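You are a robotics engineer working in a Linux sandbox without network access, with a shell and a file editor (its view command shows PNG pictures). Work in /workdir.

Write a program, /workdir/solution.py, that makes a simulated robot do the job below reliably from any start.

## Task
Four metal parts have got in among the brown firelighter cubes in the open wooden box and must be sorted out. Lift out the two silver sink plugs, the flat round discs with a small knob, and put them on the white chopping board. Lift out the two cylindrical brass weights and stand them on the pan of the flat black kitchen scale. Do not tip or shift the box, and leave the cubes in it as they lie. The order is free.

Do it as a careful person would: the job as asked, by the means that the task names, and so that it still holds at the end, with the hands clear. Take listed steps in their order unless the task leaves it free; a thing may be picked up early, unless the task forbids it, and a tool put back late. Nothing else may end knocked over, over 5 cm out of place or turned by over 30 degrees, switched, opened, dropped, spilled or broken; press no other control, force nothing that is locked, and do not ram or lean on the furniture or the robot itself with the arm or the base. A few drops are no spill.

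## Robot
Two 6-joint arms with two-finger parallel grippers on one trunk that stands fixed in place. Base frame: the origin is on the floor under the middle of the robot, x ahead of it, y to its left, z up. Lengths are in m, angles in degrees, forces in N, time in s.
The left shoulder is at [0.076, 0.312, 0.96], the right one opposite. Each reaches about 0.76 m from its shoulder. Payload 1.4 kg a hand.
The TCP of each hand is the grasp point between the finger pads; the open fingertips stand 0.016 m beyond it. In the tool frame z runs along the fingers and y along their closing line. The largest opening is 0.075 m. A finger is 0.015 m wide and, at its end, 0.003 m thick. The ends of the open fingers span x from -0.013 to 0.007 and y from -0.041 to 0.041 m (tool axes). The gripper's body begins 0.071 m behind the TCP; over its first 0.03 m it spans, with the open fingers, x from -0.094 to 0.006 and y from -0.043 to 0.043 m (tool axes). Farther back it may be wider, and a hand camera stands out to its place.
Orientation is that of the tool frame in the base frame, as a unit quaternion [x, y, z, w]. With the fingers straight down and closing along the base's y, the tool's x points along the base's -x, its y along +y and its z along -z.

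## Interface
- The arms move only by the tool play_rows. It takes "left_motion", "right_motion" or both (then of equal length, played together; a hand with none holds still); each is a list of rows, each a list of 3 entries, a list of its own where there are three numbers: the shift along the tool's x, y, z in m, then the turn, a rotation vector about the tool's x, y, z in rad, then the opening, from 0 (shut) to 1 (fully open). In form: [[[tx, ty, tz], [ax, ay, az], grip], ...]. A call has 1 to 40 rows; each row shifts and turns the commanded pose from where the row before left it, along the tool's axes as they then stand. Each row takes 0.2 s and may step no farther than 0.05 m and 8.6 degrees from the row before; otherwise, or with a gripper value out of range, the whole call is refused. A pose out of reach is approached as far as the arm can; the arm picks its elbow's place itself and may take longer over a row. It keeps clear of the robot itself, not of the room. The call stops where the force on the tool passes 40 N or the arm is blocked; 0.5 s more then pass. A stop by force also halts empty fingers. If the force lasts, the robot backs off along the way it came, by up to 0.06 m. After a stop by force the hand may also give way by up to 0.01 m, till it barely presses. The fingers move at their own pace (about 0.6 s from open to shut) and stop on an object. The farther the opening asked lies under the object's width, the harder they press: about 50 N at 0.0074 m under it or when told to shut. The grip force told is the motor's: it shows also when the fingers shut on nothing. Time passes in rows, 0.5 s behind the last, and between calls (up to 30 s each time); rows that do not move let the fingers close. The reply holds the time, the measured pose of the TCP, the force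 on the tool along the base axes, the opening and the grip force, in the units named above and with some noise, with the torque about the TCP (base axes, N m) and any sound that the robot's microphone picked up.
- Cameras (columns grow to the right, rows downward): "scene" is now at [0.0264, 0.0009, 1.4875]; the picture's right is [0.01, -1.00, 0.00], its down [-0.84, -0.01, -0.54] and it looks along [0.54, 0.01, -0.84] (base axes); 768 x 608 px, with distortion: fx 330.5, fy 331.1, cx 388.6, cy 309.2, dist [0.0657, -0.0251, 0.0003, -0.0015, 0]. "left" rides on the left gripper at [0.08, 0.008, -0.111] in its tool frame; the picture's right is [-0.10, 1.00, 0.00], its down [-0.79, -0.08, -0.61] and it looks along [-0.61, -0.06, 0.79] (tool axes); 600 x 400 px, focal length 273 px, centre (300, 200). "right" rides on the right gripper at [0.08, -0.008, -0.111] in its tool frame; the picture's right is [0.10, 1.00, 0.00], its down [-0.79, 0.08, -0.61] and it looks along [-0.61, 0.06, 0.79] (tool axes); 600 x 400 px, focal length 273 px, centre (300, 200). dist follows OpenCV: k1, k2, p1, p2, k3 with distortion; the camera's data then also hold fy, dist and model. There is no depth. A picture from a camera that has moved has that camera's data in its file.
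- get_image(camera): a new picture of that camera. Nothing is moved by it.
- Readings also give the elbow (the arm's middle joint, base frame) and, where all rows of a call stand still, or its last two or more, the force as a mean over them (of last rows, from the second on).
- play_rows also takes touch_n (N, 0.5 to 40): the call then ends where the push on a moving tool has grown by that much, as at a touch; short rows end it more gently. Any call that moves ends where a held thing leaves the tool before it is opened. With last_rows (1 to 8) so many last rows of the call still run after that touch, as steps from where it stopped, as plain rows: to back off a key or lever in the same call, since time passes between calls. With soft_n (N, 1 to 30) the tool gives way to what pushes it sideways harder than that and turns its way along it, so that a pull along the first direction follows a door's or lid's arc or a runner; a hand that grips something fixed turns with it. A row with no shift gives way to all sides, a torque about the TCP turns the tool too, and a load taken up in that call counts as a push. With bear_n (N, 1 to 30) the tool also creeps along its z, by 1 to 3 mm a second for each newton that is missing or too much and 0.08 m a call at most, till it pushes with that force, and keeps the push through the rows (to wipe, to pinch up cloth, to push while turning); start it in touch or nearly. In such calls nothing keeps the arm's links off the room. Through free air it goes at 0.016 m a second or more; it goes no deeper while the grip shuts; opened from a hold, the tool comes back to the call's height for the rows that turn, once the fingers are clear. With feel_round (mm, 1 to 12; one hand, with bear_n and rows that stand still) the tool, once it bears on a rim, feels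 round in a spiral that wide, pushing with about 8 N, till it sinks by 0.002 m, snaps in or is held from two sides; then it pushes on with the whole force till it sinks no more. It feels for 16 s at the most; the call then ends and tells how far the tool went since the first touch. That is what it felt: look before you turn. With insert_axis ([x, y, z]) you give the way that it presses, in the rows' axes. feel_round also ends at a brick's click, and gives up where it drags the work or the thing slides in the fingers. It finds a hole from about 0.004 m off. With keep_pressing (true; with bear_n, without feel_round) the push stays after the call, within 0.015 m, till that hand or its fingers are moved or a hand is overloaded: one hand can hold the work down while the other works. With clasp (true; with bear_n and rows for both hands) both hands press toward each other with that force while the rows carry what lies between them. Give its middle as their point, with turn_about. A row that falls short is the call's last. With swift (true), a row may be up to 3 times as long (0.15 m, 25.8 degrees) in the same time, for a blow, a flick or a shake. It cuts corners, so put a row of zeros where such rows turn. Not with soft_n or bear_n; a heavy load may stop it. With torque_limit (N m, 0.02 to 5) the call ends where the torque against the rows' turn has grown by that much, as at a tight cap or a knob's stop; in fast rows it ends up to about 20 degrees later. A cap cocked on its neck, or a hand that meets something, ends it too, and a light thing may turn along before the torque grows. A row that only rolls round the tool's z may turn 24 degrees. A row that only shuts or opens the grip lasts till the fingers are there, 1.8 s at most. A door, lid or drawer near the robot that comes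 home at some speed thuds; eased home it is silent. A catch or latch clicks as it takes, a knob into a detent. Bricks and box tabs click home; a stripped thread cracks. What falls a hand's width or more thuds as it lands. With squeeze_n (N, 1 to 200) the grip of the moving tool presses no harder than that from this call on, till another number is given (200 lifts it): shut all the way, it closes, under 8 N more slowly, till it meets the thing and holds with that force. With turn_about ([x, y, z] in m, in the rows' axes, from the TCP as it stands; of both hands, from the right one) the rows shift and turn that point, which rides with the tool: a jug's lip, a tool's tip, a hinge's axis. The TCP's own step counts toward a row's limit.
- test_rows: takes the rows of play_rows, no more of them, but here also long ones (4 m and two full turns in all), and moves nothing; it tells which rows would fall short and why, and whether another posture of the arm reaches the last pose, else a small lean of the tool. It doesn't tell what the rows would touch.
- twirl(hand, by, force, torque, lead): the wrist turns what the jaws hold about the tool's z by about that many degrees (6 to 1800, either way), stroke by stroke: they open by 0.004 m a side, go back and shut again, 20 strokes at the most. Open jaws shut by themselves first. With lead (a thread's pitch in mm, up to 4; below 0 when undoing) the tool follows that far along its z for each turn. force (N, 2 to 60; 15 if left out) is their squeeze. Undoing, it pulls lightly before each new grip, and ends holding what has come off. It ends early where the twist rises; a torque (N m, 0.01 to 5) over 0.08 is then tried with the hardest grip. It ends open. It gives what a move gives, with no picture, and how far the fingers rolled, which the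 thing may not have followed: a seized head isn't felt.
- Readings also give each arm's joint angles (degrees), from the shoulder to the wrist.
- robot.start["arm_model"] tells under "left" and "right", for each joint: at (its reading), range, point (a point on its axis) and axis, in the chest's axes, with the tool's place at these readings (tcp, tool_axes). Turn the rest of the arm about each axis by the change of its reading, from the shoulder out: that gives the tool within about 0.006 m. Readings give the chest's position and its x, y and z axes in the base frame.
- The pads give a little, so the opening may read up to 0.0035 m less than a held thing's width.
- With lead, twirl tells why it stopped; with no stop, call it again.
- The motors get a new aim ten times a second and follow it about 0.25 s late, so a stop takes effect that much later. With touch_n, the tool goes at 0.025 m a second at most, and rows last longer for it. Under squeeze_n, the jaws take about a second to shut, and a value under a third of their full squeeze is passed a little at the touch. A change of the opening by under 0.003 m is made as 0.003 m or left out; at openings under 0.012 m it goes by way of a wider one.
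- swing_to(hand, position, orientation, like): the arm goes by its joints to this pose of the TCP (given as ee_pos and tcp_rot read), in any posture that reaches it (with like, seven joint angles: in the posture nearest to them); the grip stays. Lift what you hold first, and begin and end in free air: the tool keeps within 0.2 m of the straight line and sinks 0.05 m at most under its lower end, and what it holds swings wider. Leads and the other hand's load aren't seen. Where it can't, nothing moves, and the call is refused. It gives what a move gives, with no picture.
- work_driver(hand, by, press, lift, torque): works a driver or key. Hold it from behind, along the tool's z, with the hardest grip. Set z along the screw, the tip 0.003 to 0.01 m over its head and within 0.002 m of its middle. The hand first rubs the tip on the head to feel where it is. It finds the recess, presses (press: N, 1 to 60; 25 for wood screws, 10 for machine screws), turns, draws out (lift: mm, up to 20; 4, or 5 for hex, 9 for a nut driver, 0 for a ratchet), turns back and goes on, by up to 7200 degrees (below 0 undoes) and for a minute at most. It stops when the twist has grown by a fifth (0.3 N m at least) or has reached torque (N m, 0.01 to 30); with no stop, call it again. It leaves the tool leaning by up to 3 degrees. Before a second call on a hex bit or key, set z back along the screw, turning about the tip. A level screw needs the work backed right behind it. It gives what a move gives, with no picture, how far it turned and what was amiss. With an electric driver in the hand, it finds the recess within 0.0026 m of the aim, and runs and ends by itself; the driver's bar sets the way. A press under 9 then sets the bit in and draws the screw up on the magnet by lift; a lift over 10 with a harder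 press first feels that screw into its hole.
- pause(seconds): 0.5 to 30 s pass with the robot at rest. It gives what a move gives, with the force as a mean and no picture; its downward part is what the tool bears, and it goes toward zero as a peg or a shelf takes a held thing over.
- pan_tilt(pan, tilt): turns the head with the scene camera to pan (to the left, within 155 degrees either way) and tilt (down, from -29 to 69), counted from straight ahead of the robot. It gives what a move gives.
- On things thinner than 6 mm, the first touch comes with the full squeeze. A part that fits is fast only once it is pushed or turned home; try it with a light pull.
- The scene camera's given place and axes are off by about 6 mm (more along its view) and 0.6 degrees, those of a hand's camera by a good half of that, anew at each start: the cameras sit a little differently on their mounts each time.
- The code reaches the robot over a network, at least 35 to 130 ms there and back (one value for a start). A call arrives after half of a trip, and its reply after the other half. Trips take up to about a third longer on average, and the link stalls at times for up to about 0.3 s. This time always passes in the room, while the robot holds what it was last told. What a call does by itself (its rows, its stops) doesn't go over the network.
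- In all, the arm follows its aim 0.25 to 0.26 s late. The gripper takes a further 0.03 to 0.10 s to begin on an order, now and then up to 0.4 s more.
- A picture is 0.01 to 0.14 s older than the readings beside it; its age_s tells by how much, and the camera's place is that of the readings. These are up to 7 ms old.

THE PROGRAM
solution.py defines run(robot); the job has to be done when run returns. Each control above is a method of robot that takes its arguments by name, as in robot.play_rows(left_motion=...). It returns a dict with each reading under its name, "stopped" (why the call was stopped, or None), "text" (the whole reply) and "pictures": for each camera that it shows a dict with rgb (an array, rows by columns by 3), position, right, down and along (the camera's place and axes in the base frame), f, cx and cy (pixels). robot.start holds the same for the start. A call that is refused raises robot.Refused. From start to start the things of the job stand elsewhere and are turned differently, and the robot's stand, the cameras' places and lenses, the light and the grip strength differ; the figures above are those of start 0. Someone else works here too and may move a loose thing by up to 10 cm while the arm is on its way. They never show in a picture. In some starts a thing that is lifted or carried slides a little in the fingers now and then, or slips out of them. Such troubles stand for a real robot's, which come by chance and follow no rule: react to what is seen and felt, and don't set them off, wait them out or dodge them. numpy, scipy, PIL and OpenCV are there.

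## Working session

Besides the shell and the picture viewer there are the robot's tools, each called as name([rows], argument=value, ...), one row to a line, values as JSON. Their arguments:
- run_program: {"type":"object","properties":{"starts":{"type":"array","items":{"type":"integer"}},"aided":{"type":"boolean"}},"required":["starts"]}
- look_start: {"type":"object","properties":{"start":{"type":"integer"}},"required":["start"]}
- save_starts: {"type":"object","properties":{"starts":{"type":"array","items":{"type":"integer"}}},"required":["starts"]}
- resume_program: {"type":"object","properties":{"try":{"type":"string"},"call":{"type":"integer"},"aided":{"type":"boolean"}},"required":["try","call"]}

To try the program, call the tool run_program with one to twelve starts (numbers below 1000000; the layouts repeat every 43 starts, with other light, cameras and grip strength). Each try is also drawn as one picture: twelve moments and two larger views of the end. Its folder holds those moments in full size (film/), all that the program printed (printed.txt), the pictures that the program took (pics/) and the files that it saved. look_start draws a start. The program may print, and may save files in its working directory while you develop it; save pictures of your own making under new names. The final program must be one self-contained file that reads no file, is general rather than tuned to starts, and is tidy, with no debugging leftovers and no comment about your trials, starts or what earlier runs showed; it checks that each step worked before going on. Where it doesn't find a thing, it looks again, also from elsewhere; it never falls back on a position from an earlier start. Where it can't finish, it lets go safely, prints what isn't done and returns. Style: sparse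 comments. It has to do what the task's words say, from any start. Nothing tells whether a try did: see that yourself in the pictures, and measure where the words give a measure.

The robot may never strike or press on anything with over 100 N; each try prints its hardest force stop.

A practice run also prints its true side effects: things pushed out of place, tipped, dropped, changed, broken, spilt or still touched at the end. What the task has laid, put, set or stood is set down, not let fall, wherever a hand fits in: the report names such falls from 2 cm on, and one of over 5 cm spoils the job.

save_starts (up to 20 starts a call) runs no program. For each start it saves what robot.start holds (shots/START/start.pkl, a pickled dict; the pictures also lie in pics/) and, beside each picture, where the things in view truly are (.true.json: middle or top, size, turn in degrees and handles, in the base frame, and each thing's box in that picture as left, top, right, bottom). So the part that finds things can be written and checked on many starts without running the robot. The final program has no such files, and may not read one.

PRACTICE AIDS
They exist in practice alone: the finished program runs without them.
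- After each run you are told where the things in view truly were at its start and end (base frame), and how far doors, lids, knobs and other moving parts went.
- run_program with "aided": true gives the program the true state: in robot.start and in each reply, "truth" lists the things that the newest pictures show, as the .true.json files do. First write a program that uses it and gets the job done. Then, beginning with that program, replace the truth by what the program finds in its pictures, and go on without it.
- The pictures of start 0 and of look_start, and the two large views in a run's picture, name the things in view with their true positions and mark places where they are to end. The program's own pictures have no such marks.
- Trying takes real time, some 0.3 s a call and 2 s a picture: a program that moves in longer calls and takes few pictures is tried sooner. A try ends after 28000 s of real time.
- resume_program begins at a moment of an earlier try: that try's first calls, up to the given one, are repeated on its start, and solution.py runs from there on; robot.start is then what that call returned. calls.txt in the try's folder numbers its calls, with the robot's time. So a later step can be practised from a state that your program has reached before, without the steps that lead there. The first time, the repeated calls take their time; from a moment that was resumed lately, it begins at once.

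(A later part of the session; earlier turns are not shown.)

```bash
cd /workdir; cat src/a_base.py src/d_arm.py
```

```text
"""Sorts two sink plugs and two brass weights out of a box of firelighters.

The head camera finds the box, the board and the scale. The box also serves as the
target on which each hand camera calibrates its arm and finds the parts.
"""
from dataclasses import dataclass
from functools import lru_cache, partial

import cv2
import numpy as np
from scipy.spatial.transform import Rotation

DEG = np.pi / 180
UP = np.array([0.0, 0.0, 1.0])

COUNTER = 0.91
FLOOR, CUBE_TOP, RIM = COUNTER + 0.007, COUNTER + 0.025, COUNTER + 0.07
BOARD_TOP, SCALE_TOP = COUNTER + 0.009, COUNTER + 0.018
BOX, WALL = np.array([0.075, 0.15]), 0.007
BOARD, SCALE = np.array([0.125, 0.175]), np.array([0.085, 0.11])
PAN, PAN_MIDDLE = np.array([0.073, 0.07]), np.array([0.0, 0.018, 0.0])


@dataclass(frozen=True)
class Kind:
    name: str
    goal: str
    radius: float
    shoulder: float
    knob: float
    knob_low: float
    height: float
    grips: tuple  # height of the pads' middle, width there, cost
    slack: float  # how far it may lean as it is set down
    profile: tuple  # radius, bottom and top of body, stem and knob
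    rests: tuple  # tilts at which it comes to rest


PLUG = Kind("plug", "board", 0.034, 0.008, 0.010, 0.0195, 0.026, ((0.018, 0.020, 0), (0.0232, 0.020, 3)), 20 * DEG,
            ((0.0335, 0.003, 0.006), (0.005, 0.008, 0.0195), (0.0096, 0.0215, 0.0245)), (0, 18, 139))
HEAVY = Kind("large weight", "scale", 0.0155, 0.029, 0.0098, 0.0375, 0.045, ((0.016, 0.031, 0), (0.025, 0.031, 1.5), (0.044, 0.0196, 4)), 12 * DEG,
             ((0.0153, 0.0005, 0.0285), (0.0056, 0.029, 0.0375), (0.0094, 0.0395, 0.0435)), (0, 90))
LIGHT = Kind("small weight", "scale", 0.012, 0.0225, 0.0077, 0.030, 0.036, ((0.0145, 0.024, 0), (0.0195, 0.024, 1.5), (0.037, 0.0154, 4)), 12 * DEG,
             ((0.0118, 0.0005, 0.022), (0.0043, 0.0225, 0.030), (0.0073, 0.032, 0.0345)), (0, 90))


@dataclass(eq=False)
class Part:
    kind: Kind
    foot: np.ndarray = None
    axis: np.ndarray = None
    seen: float = 0.0  # how plainly it showed; 0 once it may have moved
    laid: bool = False  # it was set down by hand
    failures: int = 0

    @property
    def upright(self):
        return self.axis[2] > 0.999

    @property
    def middle(self):
        return self.foot + self.axis * self.kind.height / 2


class Trouble(Exception):
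    """A step did not work as planned."""


# ---------------------------------------------------------------- geometry

def about(axis, angle):
    i, j = (axis + 1) % 3, (axis + 2) % 3
    R = np.zeros(np.shape(angle) + (3, 3))
    R[..., axis, axis] = 1
    R[..., i, i] = R[..., j, j] = np.cos(angle)
    R[..., j, i], R[..., i, j] = np.sin(angle), -np.sin(angle)
    return R


rx, ry, rz = (partial(about, axis) for axis in range(3))


def rot(vector):
    return cv2.Rodrigues(np.asarray(vector, float))[0]


def rotvec(matrix):
    return Rotation.from_matrix(matrix).as_rotvec()


def unit(v):
    return v / (np.linalg.norm(v, axis=-1, keepdims=True) + 1e-12)


def grid(*axes):
    return np.stack(np.meshgrid(*axes, indexing="ij"), -1).reshape(-1, len(axes))


def outside(local, half):
    """Signed distance from a centred rectangle."""
    x, y = np.abs(local[..., 0]) - half[0], np.abs(local[..., 1]) - half[1]
    return np.hypot(np.maximum(x, 0), np.maximum(y, 0)) + np.minimum(np.maximum(x, y), 0)


class Frame:
    """Place and heading of a thing on the counter; heights stay absolute."""

    def __init__(self, xy, yaw, score=0.0):
        self.origin, self.yaw, self.axes, self.score = np.array([xy[0], xy[1], 0.0]), yaw, rz(yaw), score

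    def world(self, points):
        return points @ self.axes.T + self.origin

    def local(self, points):
        return (points - self.origin) @ self.axes

    def shift_from(self, other):
        return np.linalg.norm(self.origin - other.origin) + 0.15 * abs(np.sin(self.yaw - other.yaw))


# ---------------------------------------------------------------- kinematics

SIDE = {"left": 1, "right": -1}
UPPER, FORE, FORE_BEND = 0.264, np.hypot(0.245, 0.06), np.arctan2(0.06, 0.245)
SHOULDER, WRIST, TCP = 0.02, 0.074, np.array([0.044, 0.0, 0.1663])
LEVEL = ry(90 * DEG)
LOWEST = np.array([-140, -80, 28, -83, 8, -112]) * DEG
HIGHEST = np.array([140, 110, 165, 83, 172, 112]) * DEG


def arm_base(hand):
    return np.array([0.06, 0.3 * SIDE[hand], 0.96])


def tool(heading, tilt, roll=0.0):
    """Tool axes for fingers tilted from straight down toward a heading."""
    return rz(heading) @ ry(np.pi / 2 - tilt) @ rx(roll) @ LEVEL


def forward(hand, q):
    s = SIDE[hand]
    R = rz(-s * q[0])
    p = arm_base(hand) + SHOULDER * R[:, 0]
    for angle, link in ((q[1], (0, 0, UPPER)), (q[2] - np.pi / 2, (0.245, 0, 0.06)), (q[3], (WRIST, 0, 0))):
        R = R @ ry(angle)
        p = p + R @ link
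    R = R @ rz(s * (q[4] - np.pi / 2)) @ rx(-s * q[5]) @ LEVEL
    return p + R @ TCP, R


def inverse(hand, p, R):
    """Joint angles for poses; the elbow comes out straight for those too far."""
    s = SIDE[hand]
    w = p - R @ TCP - arm_base(hand)
    swing = np.arctan2(w[..., 1], w[..., 0])
    M = rz(-swing) @ R
    yaw, pitch = np.arcsin(M[..., 1, 2].clip(-1, 1)), np.arctan2(-M[..., 2, 2], M[..., 0, 2])
    N = rz(-yaw) @ ry(-pitch) @ M
    u = np.hypot(w[..., 0], w[..., 1]) - SHOULDER - WRIST * np.cos(pitch)
    v = w[..., 2] + WRIST * np.sin(pitch)
    d = np.hypot(u, v).clip(0.05, UPPER + FORE - 1e-6)
    lift = np.arctan2(u, v) - np.arccos((UPPER**2 + d * d - FORE**2) / (2 * UPPER * d))
    elbow = np.pi + FORE_BEND - np.arccos((UPPER**2 + FORE**2 - d * d) / (2 * UPPER * FORE))
    return np.stack([-s * swing, lift, elbow, pitch - lift - elbow + np.pi / 2,
                     np.pi / 2 + s * yaw, -s * np.arctan2(N[..., 2, 1], N[..., 1, 1])], -1)


def camera_mount(hand):
    s = SIDE[hand]
    right, along = unit(np.array([-0.0978 * s, 0.9952, 0])), np.array([-0.6091, -0.0598 * s, 0.7908])
    along = unit(along - right * (right @ along))
    return np.array([0.0804, 0.0079 * s, -0.1108 - 0.0004 * s]), np.array([right, np.cross(along, right), along]).T


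# ---------------------------------------------------------------- arms

PAD = np.array([0.0, 0.0, 0.006])
AIRBORNE = RIM + 0.018


def hand_shape(hand, width):
    """Points on the gripper and its camera, in tool axes."""
    z = np.arange(0.016, -0.072, -0.004)
    thick = np.interp(-z, [-0.016, 0, 0.01, 0.025, 0.046, 0.06], [0.003, 0.0045, 0.007, 0.0125, 0.0215, 0.026])
    top = np.interp(-z, [-0.016, -0.005, 0.015, 0.03, 0.06], [0.003, -0.012, -0.026, -0.043, -0.07])
    fingers = [np.c_[x + 0 * z, s * (width / 2 + y) + 0 * z, z]
               for s in (-1, 1) for x, y in ((0.007, 0), (0.007, thick), (top, 0.002))]
    eye, axes = camera_mount(hand)
    body = grid([0.006, -0.094], np.linspace(-0.05, 0.05, 5), [-0.071, -0.101])
    stalk = grid(np.arange(-0.01, 0.08, 0.008), eye[1] + np.array([-0.008, 0.008]), [-0.107, -0.125])
    side = np.array([-0.0145, 0, 0.0145])
    return np.vstack(fingers + [body, stalk, eye + (grid(side, side, side[::2]) - [0, 0, 0.012]) @ axes.T])


def placed(pose, points):
    return pose[0][..., None, :] + points @ np.swapaxes(pose[1], -1, -2)


class Arm:
    """One arm. Poses are true ones; the gap to the readings is learnt from views of the box."""

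    PRIOR = np.array([1.6 * DEG] * 6 + [1.0 * DEG] * 3 + [0.006] * 3 + [0.007] * 3)
    DRIFT = np.array([0.0] * 6 + [0.2 * DEG] * 3 + [0.001] * 3 + [0.0] * 3)

    def __init__(self, robot, hand):
        self.robot, self.hand = robot, hand
        self.errors, self.spread = np.zeros(15), np.diag(self.PRIOR**2)
        self.camera_shift, self.finger_views = np.zeros(3), []
        self.grip, self.load, self.route, self.parked = 1.0, None, [], False
        self.take_in(robot.start)
        self.command, self.lag = self.q, np.zeros(6)

    def take_in(self, reply):
        axes = Rotation.from_quat(reply[self.hand + "_tcp_rot"]).as_matrix()
        self.q = inverse(self.hand, np.array(reply[self.hand + "_ee_pos"]), axes)
        self.width = reply[self.hand + "_width"]

    def pose_at(self, q, errors=None):
        e = self.errors if errors is None else errors
        p, R = forward(self.hand, q + e[:6])
        true = R @ rot(e[6:9])
        return p + R @ e[9:12] + e[12:] - true @ self.camera_shift, true

    def joints_for(self, pose):
        e = self.errors
        R = pose[1] @ rot(e[6:9]).T
        p = pose[0] + pose[1] @ self.camera_shift - R @ e[9:12] - e[12:]
        return inverse(self.hand, p, R) - e[:6]

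    def true_joints(self, pose):
        return inverse(self.hand, pose[0] - self.errors[12:], pose[1])

    def spare(self, pose):
        """How far the nearest joint, as read or in truth, is from its limit."""
        q = np.stack([self.joints_for(pose), self.true_joints(pose)])
        return np.minimum(q - LOWEST, HIGHEST - q).min((0, -1))

    @property
    def pose(self):
        return self.pose_at(self.q)

    def shape(self):
        return np.vstack([hand_shape(self.hand, self.width)] + ([self.load] if self.holding else []))

    @property
    def holding(self):
        return self.load is not None and self.width > 0.003

    def run_rows(self, rows):
        self.parked = False
        for first in range(0, len(rows), 40):
            try:
                reply = self.robot.play_rows(**{self.hand + "_motion": rows[first:first + 40]})
            except self.robot.Refused as refusal:
                reply = dict(self.robot.pause(seconds=0.5), stopped=refusal)
            self.take_in(reply)
            if reply["stopped"]:
                self.command = self.q + self.lag
                raise Trouble(f"the {self.hand} arm stopped: {reply['stopped']}")
            if self.load is not None and not self.holding:
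                raise Trouble("the part has slipped out")

    def unseen(self, q):
        """Joint motion that the readings hide; it is large near full stretch and follows slowly."""
        true = self.true_joints(self.pose_at(q))
        bend = min(q[2], true[2]) - FORE_BEND
        return np.r_[true - q, np.sqrt(bend**2 + 0.35) - bend]

    def steer(self, way, step):
        """Leads the arm through joint readings, allowing for its lag."""
        rows, unseen = [], self.unseen(self.q)
        for q in way:
            command = q + self.lag
            command[2] = max(command[2], FORE_BEND + 4 * DEG)
            (p0, R0), (p1, R1) = forward(self.hand, self.command), forward(self.hand, command)
            turn, before, unseen = rotvec(R0.T @ R1), unseen, self.unseen(q)
            n = 1 + int(max(np.linalg.norm(p1 - p0) / step, np.linalg.norm(turn) / (7 * DEG),
                            np.abs(unseen - before).max() / (0.8 * DEG)))
            rows += [[((R0 @ rot(turn * i / n)).T @ (p1 - p0) / n).tolist(), (turn / n).tolist(), self.grip]
                     for i in range(n)]
            self.command = command
        self.run_rows(rows)

    def step_to(self, pose, step=0.008):
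        """One move; part of what the arm misses it by is made up in the next."""
        q = self.joints_for(pose)
        self.steer([q], step)
        self.lag = np.clip(self.lag + 0.6 * (q - self.q), -6 * DEG, 6 * DEG)
        STEPS.append((self.hand, q, self.command, self.q, self.pose[0] - pose[0], self.holding))  # DEV
        return self.pose[0] - pose[0]

    @property
    def push(self):
        """How far the command lies below the hand."""
        return forward(self.hand, self.q)[0][2] - forward(self.hand, self.command)[0][2]

    def lower(self, poses):
        """Follows the poses down and goes on till what is held rests on something."""
        bottom, axes = poses[-1]
        trail = []
        for pose in poses + [(bottom - k * 0.003 * UP, axes) for k in range(1, 12)]:
            self.step_to(pose)
            height, push = self.pose[0][2] - bottom[2], self.push
            if height < 0.03:
                stalled = any(push - p > max(0.012, 3 * abs(z - height)) for z, p in trail[:-1])
                if stalled and push > max(0.004, height) and height < min(trail)[0] + 0.003:
                    return
                trail.append((height, push))
            elif push > 0.03:
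                break
        raise Trouble("the part did not come to rest where it should")

    def travel(self, pose, step=0.04):
        """Goes by the joints, with everything kept above the box."""
        start, end, shape = self.q, self.joints_for(pose), self.shape()
        n = 1 + int(max(np.abs(end - start).max() / (6 * DEG), np.linalg.norm(pose[0] - self.pose[0]) / step))
        way = [start + (end - start) * i / n for i in range(1, n + 1)]
        for q in way[:-1]:
            while placed(self.pose_at(q), shape)[:, 2].min() < AIRBORNE:
                q[1] -= 0.3 * DEG
        self.lag = np.array([0, -0.5, -0.5, 0, 0, 0]) * DEG * (2 if self.holding else 1)
        self.steer(way, 0.045)

    def set_width(self, width):
        self.grip = min(1.0, width / WIDEST)
        self.run_rows([[[0, 0, 0], [0, 0, 0], self.grip]])

    def withdraw(self):
        """Goes up what is left of the way it came down."""
        for pose in self.route[1:]:
            if pose[0][2] > self.pose[0][2]:
                self.step_to(pose)
        for pose in self.route[-1:]:
            self.step_to(pose)
        self.route = []

    def let_go(self, width):
        self.load, self.lag = None, np.zeros(6)
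        self.set_width(width)

    def unfold(self):
        p, R = self.pose
        self.steer([self.joints_for((np.array([p[0] - 0.03, p[1], max(p[2], AIRBORNE + 0.03)]), R @ ry(-0.4)))], 0.03)
        self.park()

    def park(self):
        heading = 30 * DEG * SIDE[self.hand]
        if not self.parked:
            self.withdraw()
            self.travel((arm_base(self.hand) + rz(heading) @ [0.26, 0, 0.16], tool(heading, 45 * DEG)))
        self.parked = True

    def snap(self):
        """A picture, posed as well as is known, and the joint angles that go with it."""
        view = View(self.robot.get_image(camera=self.hand)["pictures"][self.hand])
        view.free = free_of_fingers(self.hand, self.width)
        eye, axes = camera_mount(self.hand)
        R = view.axes @ axes.T
        q = inverse(self.hand, view.eye - R @ eye, R)
        if self.width > WIDEST - 0.001 and len(self.finger_views) < 4:
            self.finger_views.append(view)
            self.camera_shift = fit_mount(self.hand, self.finger_views)
        self.pose_view(view, q)
        return view, q

    def pose_view(self, view, q):
        (p, R), (eye, axes) = self.pose_at(q), camera_mount(self.hand)
        view.eye, view.axes = p + R @ (eye + self.camera_shift), R @ axes

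    def look(self, box):
        """Takes a picture, and learns from it where the box shows well enough."""
        view, q = self.snap()
        p, R = self.pose_at(q)
        J = np.array([np.r_[rotvec(R1 @ R.T), p1 - p] / 1e-5
                      for p1, R1 in (self.pose_at(q, self.errors + 1e-5 * e) for e in np.eye(15))]).T
        spread = self.spread + np.diag(self.DRIFT**2)
        expected = J @ spread @ J.T
        fits = [fit_box(view, box, p, expected, (10, 6, 4, 3, 3))]
        if fits[0][2] < 0.85:
            for turn in likely_turns(view, box, 3):
                start = np.r_[turn, (view.eye - p) - rot(turn) @ (view.eye - p)]
                fits.append(fit_box(view, box, p, expected, (14, 10, 6, 4, 3, 3), start))
        x, information, share, count = max(fits, key=lambda fit: fit[3])
        surprise = np.sqrt(x @ np.linalg.solve(expected, x))
        print("look", self.hand, len(fits), round(share, 2), count, round(surprise, 1), (x[:3] / DEG).round(1), (x[3:] * 1000).round(1))  # DEV
        LOG.append(dict(hand=self.hand, q=q, view=view, box=box, share=share, width=self.width))  # DEV
        if share < 0.6 or count < 40 or surprise > 9:
            return view
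        gain = spread @ J.T @ np.linalg.inv(expected)
        left_over = np.linalg.inv(information + np.linalg.inv(expected))
        self.errors = self.errors + gain @ x
        self.spread = spread - gain @ (expected - left_over) @ gain.T
        self.pose_view(view, q)
        view.fitted = True
        return view

    def lookout(self, box, points, weights, turn=0):
        """The pose from which the camera best sees the points and the box, and how well it sees each."""
        rng = np.random.default_rng(turn)
        free = cv2.erode(free_of_fingers(self.hand, WIDEST), np.ones((31, 31), np.uint8))
        shape, base, (eye, _) = hand_shape(self.hand, WIDEST), arm_base(self.hand), camera_mount(self.hand)
        outline = grid([-1, 0, 1], [-1, -0.5, 0, 0.5, 1])
        outline = outline[np.abs(outline).max(1) == 1] * BOX
        rim = box.world(np.c_[outline, np.full(len(outline), RIM)])
        middle = weights @ points / weights.sum()
        bearing = np.arctan2(*(middle - base)[1::-1])
        swing, back, z, yaw, tilt, roll = rng.uniform([-25, 0.0, 1.03, -45, 10, -105],
                                                      [25, 0.28, 1.19, 45, 75, 105], (20000, 6)).T
        radius = min(np.linalg.norm((middle - base)[:2]), 0.7) - back
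        p = base + rz(bearing + swing * DEG)[:, :, 0] * radius[:, None] + (z - base[2])[:, None] * UP
        R = tool(bearing + (swing + yaw) * DEG, tilt * DEG, roll * DEG)
        fine = (self.spare((p, R)) > 0) & (self.joints_for((p, R))[:, 2] > 45 * DEG)
        fine[fine] = placed((p[fine], R[fine]), shape[::3])[..., 2].min(1) > AIRBORNE + 0.025
        p, R, roll = p[fine], R[fine], roll[fine]
        shown = sample(free, hand_pixels(self.hand, (np.vstack([points, rim]) - p[:, None]) @ R))
        eyes = (p + R @ eye)[:, None]
        near = np.minimum(1, 0.19 / np.linalg.norm(eyes - points, axis=2))
        sight = shown[:, :len(points)] * in_sight(box, eyes, points) * near
        framed = np.minimum(shown[:, len(points):].mean(1), 0.85)
        k = np.argmax(sight @ weights / weights.sum() + 0.8 * framed - np.abs(roll) / 500)
        return (p[k], R[k]), sight[k]
```

```bash
cd /workdir; cat src/e_plan.py
```

```text
# ---------------------------------------------------------------- planning

SWERVES, TILTS, SKEWS = np.arange(-48, 49, 8) * DEG, np.arange(2, 70, 2) * DEG, np.arange(-30, 31, 10) * DEG
RISES = np.array([0, 3, 7, 13, 21, 31, 43, 55, 67, 79, 91, 103, 115, 127, 139]) / 1000
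JAW_ROOM = 0.013
RELAY_COST = 3.0


@dataclass
class Way:
    """Poses from a part's standing place up into free air."""
    arm: Arm
    grip: tuple
    foot: np.ndarray
    tilt: float
    poses: list
    cost: float
    gap: float


def part_shape(kind):
    """The middle of a part's foot, then points round its body."""
    turns = np.arange(12) * 30 * DEG
    rings = [np.c_[kind.radius * np.cos(turns), kind.radius * np.sin(turns), np.full(12, z)]
             for z in (0.0, kind.shoulder)]
    return np.vstack([np.zeros(3)] + rings)


def in_hand(kind, grip, tilt):
    return (part_shape(kind) - grip[0] * UP) @ tool(0 * tilt, tilt) + PAD


def above(side, top):
    """Distance from a prism, given the distances from its side and its top."""
    return np.hypot(np.maximum(side, 0), np.maximum(top, 0)) + np.minimum(np.maximum(side, top), 0)


class Scene:
    def __init__(self):
        self.box = self.board = self.scale = None
        self.parts = [Part(kind) for kind in (PLUG, PLUG, HEAVY, LIGHT)]
        self.stands = []

    def ground(self, points):
        things = ((self.box, BOX), (self.scale, SCALE), (self.board, BOARD))
        return np.select([outside(f.local(points), half) < 0 for f, half in things], [FLOOR, SCALE_TOP, BOARD_TOP], COUNTER)

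    def places_round(self, point, reach, step=0.002):
        g = np.arange(-reach, reach + 1e-6, step)
        places = point + grid(g, g, [0])
        places[:, 2] = self.ground(places)
        return places

    def floor_places(self, step):
        xs, ys = (np.arange(-round(h / step), round(h / step) + 1) * step for h in BOX - WALL - 0.012)
        return self.box.world(grid(xs, ys, [FLOOR]))

    def from_others(self, points, moving):
        """Distance from the other parts."""
        gap = np.full(points.shape[:-1], np.inf)
        for part in self.parts:
            if part is not moving and part.seen:
                offset, kind = points - part.foot, part.kind
                z = offset @ part.axis
                r = np.sqrt(np.maximum((offset * offset).sum(-1) - z * z, 0))
                for radius, top in ((kind.radius, kind.shoulder), (kind.knob, kind.height)):
                    gap = np.minimum(gap, above(r - radius, np.maximum(z - top, -z)))
        return gap

    def clearance(self, points, low, moving):
        """Gaps to the surroundings; points marked low may come near what the part stands on."""
        z, from_box = points[..., 2], outside(self.box.local(points), BOX - WALL / 2)
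        gap = np.minimum(above(np.abs(from_box) - WALL / 2, z - RIM), self.from_others(points, moving))
        points, z = points[..., ~low, :], z[..., ~low]
        gap[..., ~low] = np.min([gap[..., ~low], z - COUNTER, above(from_box[..., ~low], z - CUBE_TOP),
                                 above(outside(self.scale.local(points), SCALE), z - SCALE_TOP - 0.002),
                                 above(outside(self.board.local(points), BOARD), z - BOARD_TOP)], 0)
        return gap

    def goal_spots(self, kind):
        """Places to set a part down, with costs that favour the middle but leave room for a second."""
        if kind.goal == "scale":
            xy = grid(*[[-0.044, -0.03, -0.015, 0, 0.015, 0.03, 0.044]] * 2)
            xy = xy[np.abs(xy).max(1) > 0.025]
            cost = (np.abs(xy) > 0.04).sum(1) * 0.6
            return self.scale.world(np.c_[xy, np.full(len(xy), SCALE_TOP)] + PAN_MIDDLE), cost
        xy = grid([-0.078, -0.055, 0, 0.055, 0.078], [-0.128, -0.105, -0.055, 0, 0.055, 0.105, 0.128])
        cost = (np.abs(xy) > BOARD - 0.06).sum(1) * 1.2
        return self.board.world(np.c_[xy, np.full(len(xy), BOARD_TOP)]), cost

    def done(self, part):
        if not (part.seen and part.laid and part.upright):
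            return False
        if part.kind.goal == "scale":
            return outside(self.scale.local(part.foot) - PAN_MIDDLE, PAN) < -part.kind.radius
        return outside(self.board.local(part.foot), BOARD) < -part.kind.radius

    def inside_work_area(self, point):
        """How far a point lies inside the outline round box, board and scale."""
        corners = [frame.world(grid([-1, 1], [-1, 1], [0]) * np.r_[half, 0])[:, :2]
                   for frame, half in ((self.box, BOX), (self.board, BOARD), (self.scale, SCALE))]
        return cv2.pointPolygonTest(cv2.convexHull(np.vstack(corners).astype(np.float32)), tuple(point[:2]), True)

    def resting_spots(self, part):
        """Free places near the box where a part can be left for a new grip."""
        radius = part.kind.radius
        spots = [foot for foot, kind in self.stands if kind.radius >= radius]
        for spot in self.box.world(grid(np.arange(-0.24, 0.25, 0.03), np.arange(-0.33, 0.34, 0.03), [0])):
            from_box, from_board, from_scale = (outside(frame.local(spot), half) - radius for frame, half in
                                                ((self.box, BOX), (self.board, BOARD), (self.scale, SCALE)))
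            on_pan = outside(self.scale.local(spot) - PAN_MIDDLE, PAN) < -radius
            on_board = from_board < -2 * radius - 0.015
            on_counter = self.inside_work_area(spot) > radius and min(from_board, from_scale) > 0.015
            if 0.015 < from_box < 0.14 and (on_pan or on_board or on_counter):
                spots.append(np.r_[spot[:2], self.ground(spot)])
        return np.array(spots).reshape(-1, 3)

    def ways(self, arm, part, grip, spots=None, costs=0.0, gripped_at=None, per_spot=False):
        """For each tilt, the cheapest way between free air and the part, as it lies or standing on one of the spots."""
        kind, axis, skews, snug = part.kind, UP, [0], 0.0
        if spots is None:
            spots, axis, skews = part.foot[None], part.axis, SKEWS
            body = part.foot + part_shape(kind) @ axes_along(axis, np.array([0.6, 0.8, 0.01])).T
            snug = max(0, 0.009 - self.clearance(body, np.ones(len(body), bool), part).min())
        k, swerve, tilt, skew = grid(np.arange(len(spots)), SWERVES, TILTS, skews).T
        k = k.astype(int)
        offset = spots[k] - arm_base(arm.hand)
        heading = np.arctan2(offset[:, 1], offset[:, 0]) + swerve
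        x, y, _ = (axis @ tool(heading, tilt)).T
        roll = np.arctan(y / (x + 1e-9)) + skew
        R = tool(heading, tilt, roll)
        x, askew, z = (axis @ R).T
        held_at = np.arctan2(-x, -z) if gripped_at is None else np.full(len(k), gripped_at)
        load, pad = in_hand(kind, grip, held_at), spots[k] + grip[0] * axis
        if gripped_at is not None:
            hanging = (load - PAD) @ np.swapaxes(R, 1, 2)
            pad = spots[k] - np.c_[hanging[:, 0, :2], hanging[..., 2].min(1)]
        hand = hand_shape(arm.hand, grip[1] + JAW_ROOM)
        low = np.r_[(hand[:, 2] > -0.022), np.ones(load.shape[1], bool)]
        allowed = np.r_[np.zeros(len(hand)), np.full(load.shape[1], snug)]

        def pose_of(rows, pad, tilt):
            R = tool(heading[rows], tilt, roll[rows])
            return pad - R @ PAD, R

        def points_of(rows, pose):
            return np.concatenate([placed(pose, hand), placed(pose, load[rows])], 1)

        def gap_of(points):
            return (self.clearance(points, low, part) + allowed).min(-1)

        def price(gap):
            return np.where(gap > 0.0015, (np.maximum(0.011 - gap, 0) / 0.003) ** 2, np.inf)

        tips = placed((pad - R @ PAD, R), hand[hand[:, 2] > 0.013])
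        sunk = self.ground(pad) - tips[..., 2].min(1)
        if kind is PLUG and gripped_at is None:
            sunk = np.maximum(sunk, 0.0055 - ((tips - spots[k, None]) @ axis).min(1))
        sunk = np.maximum(sunk, 0)
        pad = pad + sunk[:, None] * UP
        spare = arm.spare((pad - R @ PAD, R))
        cost = (np.broadcast_to(costs, len(spots))[k] + 0.5 * (swerve / (40 * DEG)) ** 2 + 0.5 * (tilt / (60 * DEG)) ** 2
                + np.maximum(1 - spare / (12 * DEG), 0) ** 2 + 0.5 * (roll / (60 * DEG)) ** 2
                + (askew / 0.17) ** 2 + (sunk / 0.004) ** 2)
        rows = np.flatnonzero((spare > 0) & (sunk < 0.009) & (np.abs(askew) < 0.4))
        rough = cost[rows] + np.concatenate([price(gap_of(points_of(r, pose_of(r, pad[r], tilt[r]))))
                                             for r in np.array_split(rows, len(rows) // 1000 + 1)])
        rows = rows[np.argsort(rough)[:np.isfinite(rough).sum()]]
        if not len(rows):
            return []
        group = tilt + 2 * k * per_spot
        rows = np.concatenate([rows[group[rows] == g][:2 if per_spot else 10] for g in np.unique(group[rows])])
        slope, rows = np.tile([0, 0.3, 0.7], len(rows)), np.repeat(rows, 3)

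        tilts, gap, steps = tilt[rows], np.full(len(rows), np.inf), []
        rising, length = np.ones(len(rows), bool), np.zeros(len(rows), int)
        for rise in RISES:
            at = pad[rows] + rise * (UP - slope[:, None] * rz(heading[rows])[:, :, 0])
            while True:
                pose = pose_of(rows, at, tilts)
                short = rising & (arm.spare(pose) < 0)
                if not np.any(short & (tilts < 80 * DEG)):
                    break
                tilts = tilts + short * DEG
            points = points_of(rows, pose)
            gap[rising] = np.minimum(gap[rising], gap_of(points[rising]))
            gap[short] = 0
            length += rising
            rising &= ~short & (points[..., 2].min(1) < AIRBORNE)
            steps.append(pose)
        total = cost[rows] + price(gap * ~rising) + 0.3 * slope + 0.5 * ((tilts - tilt[rows]) / (20 * DEG)) ** 2
        best = {}
        for i in np.argsort(-total):
            if np.isfinite(total[i]):
                poses = [(p[i], R[i]) for p, R in steps[:length[i]]]
                best[group[rows[i]]] = Way(arm, grip, spots[k[rows[i]]], (held_at if gripped_at is None else tilt)[rows[i]], poses, total[i], gap[i])
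        return list(best.values())

    def plan(self, arms, part):
        """The cheapest way to move a part toward its goal: cost, pick, and the spots to take it to."""
        kind, goal, best = part.kind, self.goal_spots(part.kind), (np.inf, None, None)
        picks, puts = [], []
        for grip in kind.grips:
            if grip[2] < best[0]:
                for arm in arms:
                    picks += self.ways(arm, part, grip)
                    puts += self.ways(arm, part, grip, *goal)
                best = (*best_pair(kind, picks, puts), None)
        spots = self.resting_spots(part)
        if best[0] > RELAY_COST + 2 and picks and puts and len(spots):
            stops = [way for arm in {way.arm for way in picks + puts} for grip in kind.grips
                     for way in self.ways(arm, part, grip, spots, per_spot=True)]
            for spot in spots:
                there = [way for way in stops if np.array_equal(way.foot, spot)]
                cost, pick = best_pair(kind, picks, there)
                cost += best_pair(kind, there, puts)[0]
                best = min(best, (cost + RELAY_COST + 5 * max(0, outside(self.box.local(spot), BOX)), pick, spot), key=first)
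        return best


def first(items):
    return items[0]


def lean_cost(kind, gripped_at, put):
    lean = abs(put.tilt - gripped_at) / kind.slack
    return 2.5 * lean**2 if lean < 1.35 else np.inf


def best_pair(kind, picks, puts):
    pairs = [(pick.cost + put.cost + pick.grip[2] + lean_cost(kind, pick.tilt, put), pick)
             for pick in picks for put in puts if pick.arm is put.arm and pick.grip == put.grip]
    return min([(np.inf, None)] + pairs, key=first)
```

```bash
cd /workdir; cat src/f_job.py src/z_dev.py
```

```text
# ---------------------------------------------------------------- the job

HEAD_SPREAD = np.diag([0.6 * DEG] * 3 + [0.007] * 3) ** 2
HEAD_AIMS = ((-3, 48), (-20, 45), (15, 45), (0, 35), (0, 62))
THINGS = (("box", BOX, lambda view: find_box(view, HEAD_SPREAD * 1e-4)[0], 0.004),
          ("board", BOARD, find_board, 0.012), ("scale", SCALE, find_scale, 0.008))
FOUND, PLAIN, CERTAIN = 0.095, 0.125, 0.18
MOST_FAILURES, MOST_ROUNDS = 6, 30


class Job:
    def __init__(self, robot):
        self.robot, self.scene = robot, Scene()
        self.arms = [Arm(robot, hand) for hand in SIDE]
        self.head_error = self.overview = None
        self.clues, self.turns = [], 0

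    def head_view(self):
        view = View(self.robot.get_image(camera="scene")["pictures"]["scene"])
        if self.head_error is None:
            error = find_box(view, HEAD_SPREAD)[1]
            if error is None:
                return view
            self.head_error = error.reshape(2, 3) @ view.axes
        turn, shift = self.head_error @ view.axes.T
        view.axes, view.eye = rot(turn) @ view.axes, view.eye + shift
        LOG.append(dict(hand="scene", view=view, box=self.scene.box, parts=[(p.kind.name, p.foot) for p in self.scene.parts]))  # DEV
        return view

    def find_things(self):
        scene = self.scene
        for pan, tilt in HEAD_AIMS:
            self.robot.pan_tilt(pan=pan, tilt=tilt)
            self.overview = self.head_view()
            found = [find(self.overview) for _, _, find, _ in THINGS]
            if all(found):
                scene.box, scene.board, scene.scale = found
                return
        raise Trouble("the box, the board and the scale were not all found")

    def follow_things(self, view):
        """Keeps up with a box, board or scale that has been moved; tells whether one was."""
        moved = False
        for name, half, find, slack in THINGS:
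            old, new = getattr(self.scene, name), find(view)
            if new and new.score > 0.8 * old.score and new.shift_from(old) > slack:
                print(f"The {name} has moved.")
                for part in self.scene.parts:
                    if part.seen and outside(old.local(part.foot), half) < 0:
                        part.foot, part.seen = part.foot + new.origin - old.origin, 0
                setattr(self.scene, name, new)
                moved = True
        return moved

    def survey(self, arm, points, count):
        """Views of the points from different sides; those that the box vouches for come first."""
        views, weights = [], np.ones(len(points))
        self.park(other_than=arm)
        arm.set_width(WIDEST)
        for _ in range(count + 2):
            self.turns += 1
            pose, sight = arm.lookout(self.scene.box, points, weights, self.turns)
            arm.travel(pose)
            views.append(arm.look(self.scene.box))
            weights *= 1 - 0.8 * sight
            if sum(view.fitted for view in views) == count:
                break
        return [view for view in views if view.fitted] or views[:count]

    def park(self, other_than=None):
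        for arm in self.arms:
            if arm is not other_than:
                arm.park()

    def nearest_arm(self, point):
        return min(self.arms, key=lambda arm: np.linalg.norm(point - arm_base(arm.hand)))

    def identify(self, part, views, places, any_pose):
        scene, kind = self.scene, part.kind
        feet = places[scene.from_others(places + 0.004 * UP, part) > kind.radius - 0.005]
        places = places[scene.from_others(places + 0.012 * UP, part) > 0.008]
        value, foot, axis = find_upright(views, scene.box, kind, feet) if len(feet) else (0, None, None)
        print("found", kind.name, len(views), round(value, 2), foot is not None and (scene.box.local(foot) * 1000).round(1))  # DEV
        if any_pose and len(places) and value < CERTAIN:
            fallen = find_fallen(views, scene.box, kind, places)
            print("found fallen", round(fallen[0], 2), (scene.box.local(fallen[1]) * 1000).round(1), fallen[2].round(2))  # DEV
            if fallen[0] > max(value + 0.03, PLAIN) and fallen[2][2] < np.cos(8 * DEG):
                value, foot, axis = fallen
        if value > max(part.seen, FOUND if any_pose else PLAIN):
            part.foot, part.axis, part.seen = foot, axis, value
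            if part.upright and foot[2] == FLOOR and all(np.linalg.norm(foot - other) > 0.01 for other, _ in scene.stands):
                scene.stands.append((foot, kind))

    def inspect(self, part, arm):
        """Looks for a part where it was last known to be."""
        points = part.middle + 0.5 * (part.kind.radius + 0.01) * grid([-1, 1], [-1, 1], [-1, 1])
        places, views, part.seen = self.scene.places_round(part.middle, 0.02), [], 0
        if part.upright:
            views = self.survey(arm, points, 1)
            self.identify(part, views, places, False)
        if not part.seen:
            self.identify(part, views + self.survey(arm, points, 2), places, True)

    def search(self):
        """Looks for the missing parts where something has changed, and all over the box."""
        scene, corners = self.scene, grid([-0.02, 0.02], [-0.02, 0.02], [-0.01, 0.01])
        missing = [part for part in scene.parts if not part.seen]
        for clue in self.clues[:4] + [None]:
            if all(part.seen > CERTAIN for part in missing):
                break
            if clue is None:
                points, places = scene.floor_places(0.04), scene.floor_places(0.002)
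                points = np.vstack([points, points + 0.025 * UP])
                views = [view for arm in self.arms for view in self.survey(arm, points, 3)]
            else:
                places, views = scene.places_round(clue, 0.04), self.survey(self.nearest_arm(clue), clue + corners, 3)
            for part in missing:
                self.identify(part, views, places, True)

    def take_stock(self):
        """Brings what is known up to date."""
        scene = self.scene
        self.park()
        before, self.overview = self.overview, self.head_view()
        self.follow_things(self.overview)
        changes = changed_places(before, self.overview)
        print("dev changes", [(scene.box.local(c)[:2] * 1000).round().tolist() for c in changes if scene.inside_work_area(c) > -0.1])  # DEV
        for part in scene.parts:
            if part.foot is not None:
                if not part.seen or np.any(np.linalg.norm(changes - part.middle, axis=1) < part.kind.radius + 0.012):
                    self.inspect(part, self.nearest_arm(part.foot))
        self.clues = [clue for clue in list(changes) + self.clues if scene.inside_work_area(clue) > -0.1
                      and outside(scene.box.local(clue), BOX) > 0 and scene.from_others(clue, None) > 0.02]
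        self.search()
        for part in scene.parts:
            if not part.seen:
                part.foot, part.failures = None, part.failures + 1
        if all(part.seen for part in scene.parts):
            self.clues = []

    def pick(self, part, planned):
        scene, arm, kind, before = self.scene, planned.arm, part.kind, part.middle
        self.inspect(part, arm)
        if not part.seen or np.linalg.norm(part.middle - before) > 0.012:
            raise Trouble("it is no longer where it was")
        ways = scene.ways(arm, part, planned.grip)
        if not ways:
            raise Trouble("there is no room for the hand")
        way = min(ways, key=lambda w: w.cost + abs(w.tilt - planned.tilt) / (4 * DEG))
        print("pick", kind.name, arm.hand, way.grip, round(way.tilt / DEG), round(way.gap * 1000, 1), len(way.poses), ((part.middle - before) * 1000).round(1))  # DEV
        arm.set_width(way.grip[1] + JAW_ROOM)
        arm.travel(way.poses[-1])
        arm.route = way.poses
        arm.step_to(way.poses[-1])
        arm.step_to(way.poses[-1])
        arm.look(scene.box)
        for pose in way.poses[::-1]:
            miss = arm.step_to(pose)
            if arm.push > 0.025:
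                raise Trouble("the hand is blocked")
        for _ in range(8):
            before, miss = miss, arm.step_to(way.poses[0])
            if np.abs(miss).max() < 0.0013 and np.abs(miss - before).max() < 0.002:
                break
        arm.set_width(0)
        print("grip", (miss * 1000).round(1), arm.width, ((arm.pose[0] - way.poses[0][0]) * 1000).round(1))  # DEV
        if abs(arm.width - way.grip[1] + 0.001) > 0.003:
            arm.let_go(max(way.grip[1], arm.width) + JAW_ROOM)
            raise Trouble("it is not in the fingers")
        arm.load, part.laid = in_hand(kind, way.grip, way.tilt), False
        return way

    def put(self, part, picked, spots, costs=0.0):
        scene, arm, kind = self.scene, picked.arm, part.kind
        ways = scene.ways(arm, part, picked.grip, spots, costs, picked.tilt)
        if not ways:
            raise Trouble("there is no room to set it down")
        way = min(ways, key=lambda w: w.cost + lean_cost(kind, picked.tilt, w))
        print("put", arm.hand, round(way.tilt / DEG), round(way.gap * 1000, 1), len(way.poses), way.foot.round(3))  # DEV
        arm.travel(way.poses[-1], 0.03)
        arm.step_to(way.poses[-1])
        if self.follow_things(self.head_view()):
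            raise Trouble("something has been moved")
        arm.route, part.foot, part.axis = way.poses, way.foot, UP
        arm.lower(way.poses[::-1])
        print("touch", ((arm.pose[0] - way.poses[0][0]) * 1000).round(1), round(arm.push * 1000, 1))  # DEV
        part.laid = True

    def move(self, part, planned, spot):
        """Takes a part to its goal or the given spot; failing that, back to where it was."""
        arm, picked = planned.arm, self.pick(part, planned)
        back = np.r_[part.middle[:2], self.scene.ground(part.middle)]
        for target in (spot, spot, back):
            try:
                arm.withdraw()
                self.put(part, picked, *(self.scene.goal_spots(part.kind) if target is None else [target[None]]))
                break
            except Trouble as trouble:
                if not arm.holding:
                    self.clues.insert(0, arm.pose[0] * [1, 1, 0] + (COUNTER + 0.02) * UP)
                    raise
                print(f"The {part.kind.name} is still in the hand: {trouble}.")
                part.failures += 1
        arm.let_go(picked.grip[1] + JAW_ROOM)

    def next_move(self):
        """Does the easiest thing that is left; False when there is none."""
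        scene = self.scene
        waiting = [part for part in scene.parts if not scene.done(part) and part.failures < MOST_FAILURES]
        plans = [(*scene.plan(self.arms, part), part) for part in waiting if part.seen]
        _, way, spot, part = min(plans, key=lambda plan: plan[0] + plan[3].failures, default=[None] * 4)
        if way is None:
            return not all(part.seen for part in waiting)
        try:
            self.move(part, way, spot)
        except Trouble as trouble:
            print(f"The {part.kind.name} has to be tried again: {trouble}.")
            part.failures += 1
        way.arm.load, part.seen = None, 0
        return True

    def sort(self):
        for arm in self.arms:
            arm.unfold()
        self.find_things()
        for _ in range(MOST_ROUNDS):
            try:
                self.take_stock()
                if not self.next_move():
                    break
            except Trouble as trouble:
                print(f"Looking round was cut short: {trouble}.")
        self.park()


def run(robot):
    job = Job(robot)
    try:
        job.sort()
    except Trouble as trouble:
        print(f"Stopped: {trouble}.")
    for part in job.scene.parts:
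        if not job.scene.done(part):
            print(f"Not done: a {part.kind.name} is not on the {part.kind.goal}.")


LOG, STEPS, TEXT = [], [], []
_print = print


def print(*a):
    TEXT.append(' '.join(map(str, a)))
    if a[0].split()[0] not in ('look', 'found', 'inspect', 'grip', 'pick', 'put', 'touch', 'mount', 'box', 'board', 'scale', 'dev'):
        _print(*a)


_run = run


def run(robot):
    import pickle, traceback
    try:
        _run(robot)
    except Exception:
        print('dev', traceback.format_exc()); _print(traceback.format_exc().splitlines()[-1][:150])
    out = [dict(l, view=dict(rgb=l['view'].rgb.astype(np.uint8), eye=l['view'].eye, axes=l['view'].axes, f=l['view'].f, centre=l['view'].centre), box=l['box'] and (l['box'].origin, l['box'].yaw)) for l in LOG]
    pickle.dump(dict(looks=out, steps=STEPS), open('log.pkl', 'wb'))
    open('log.txt', 'w').write('\n'.join(TEXT) + '\n')
```

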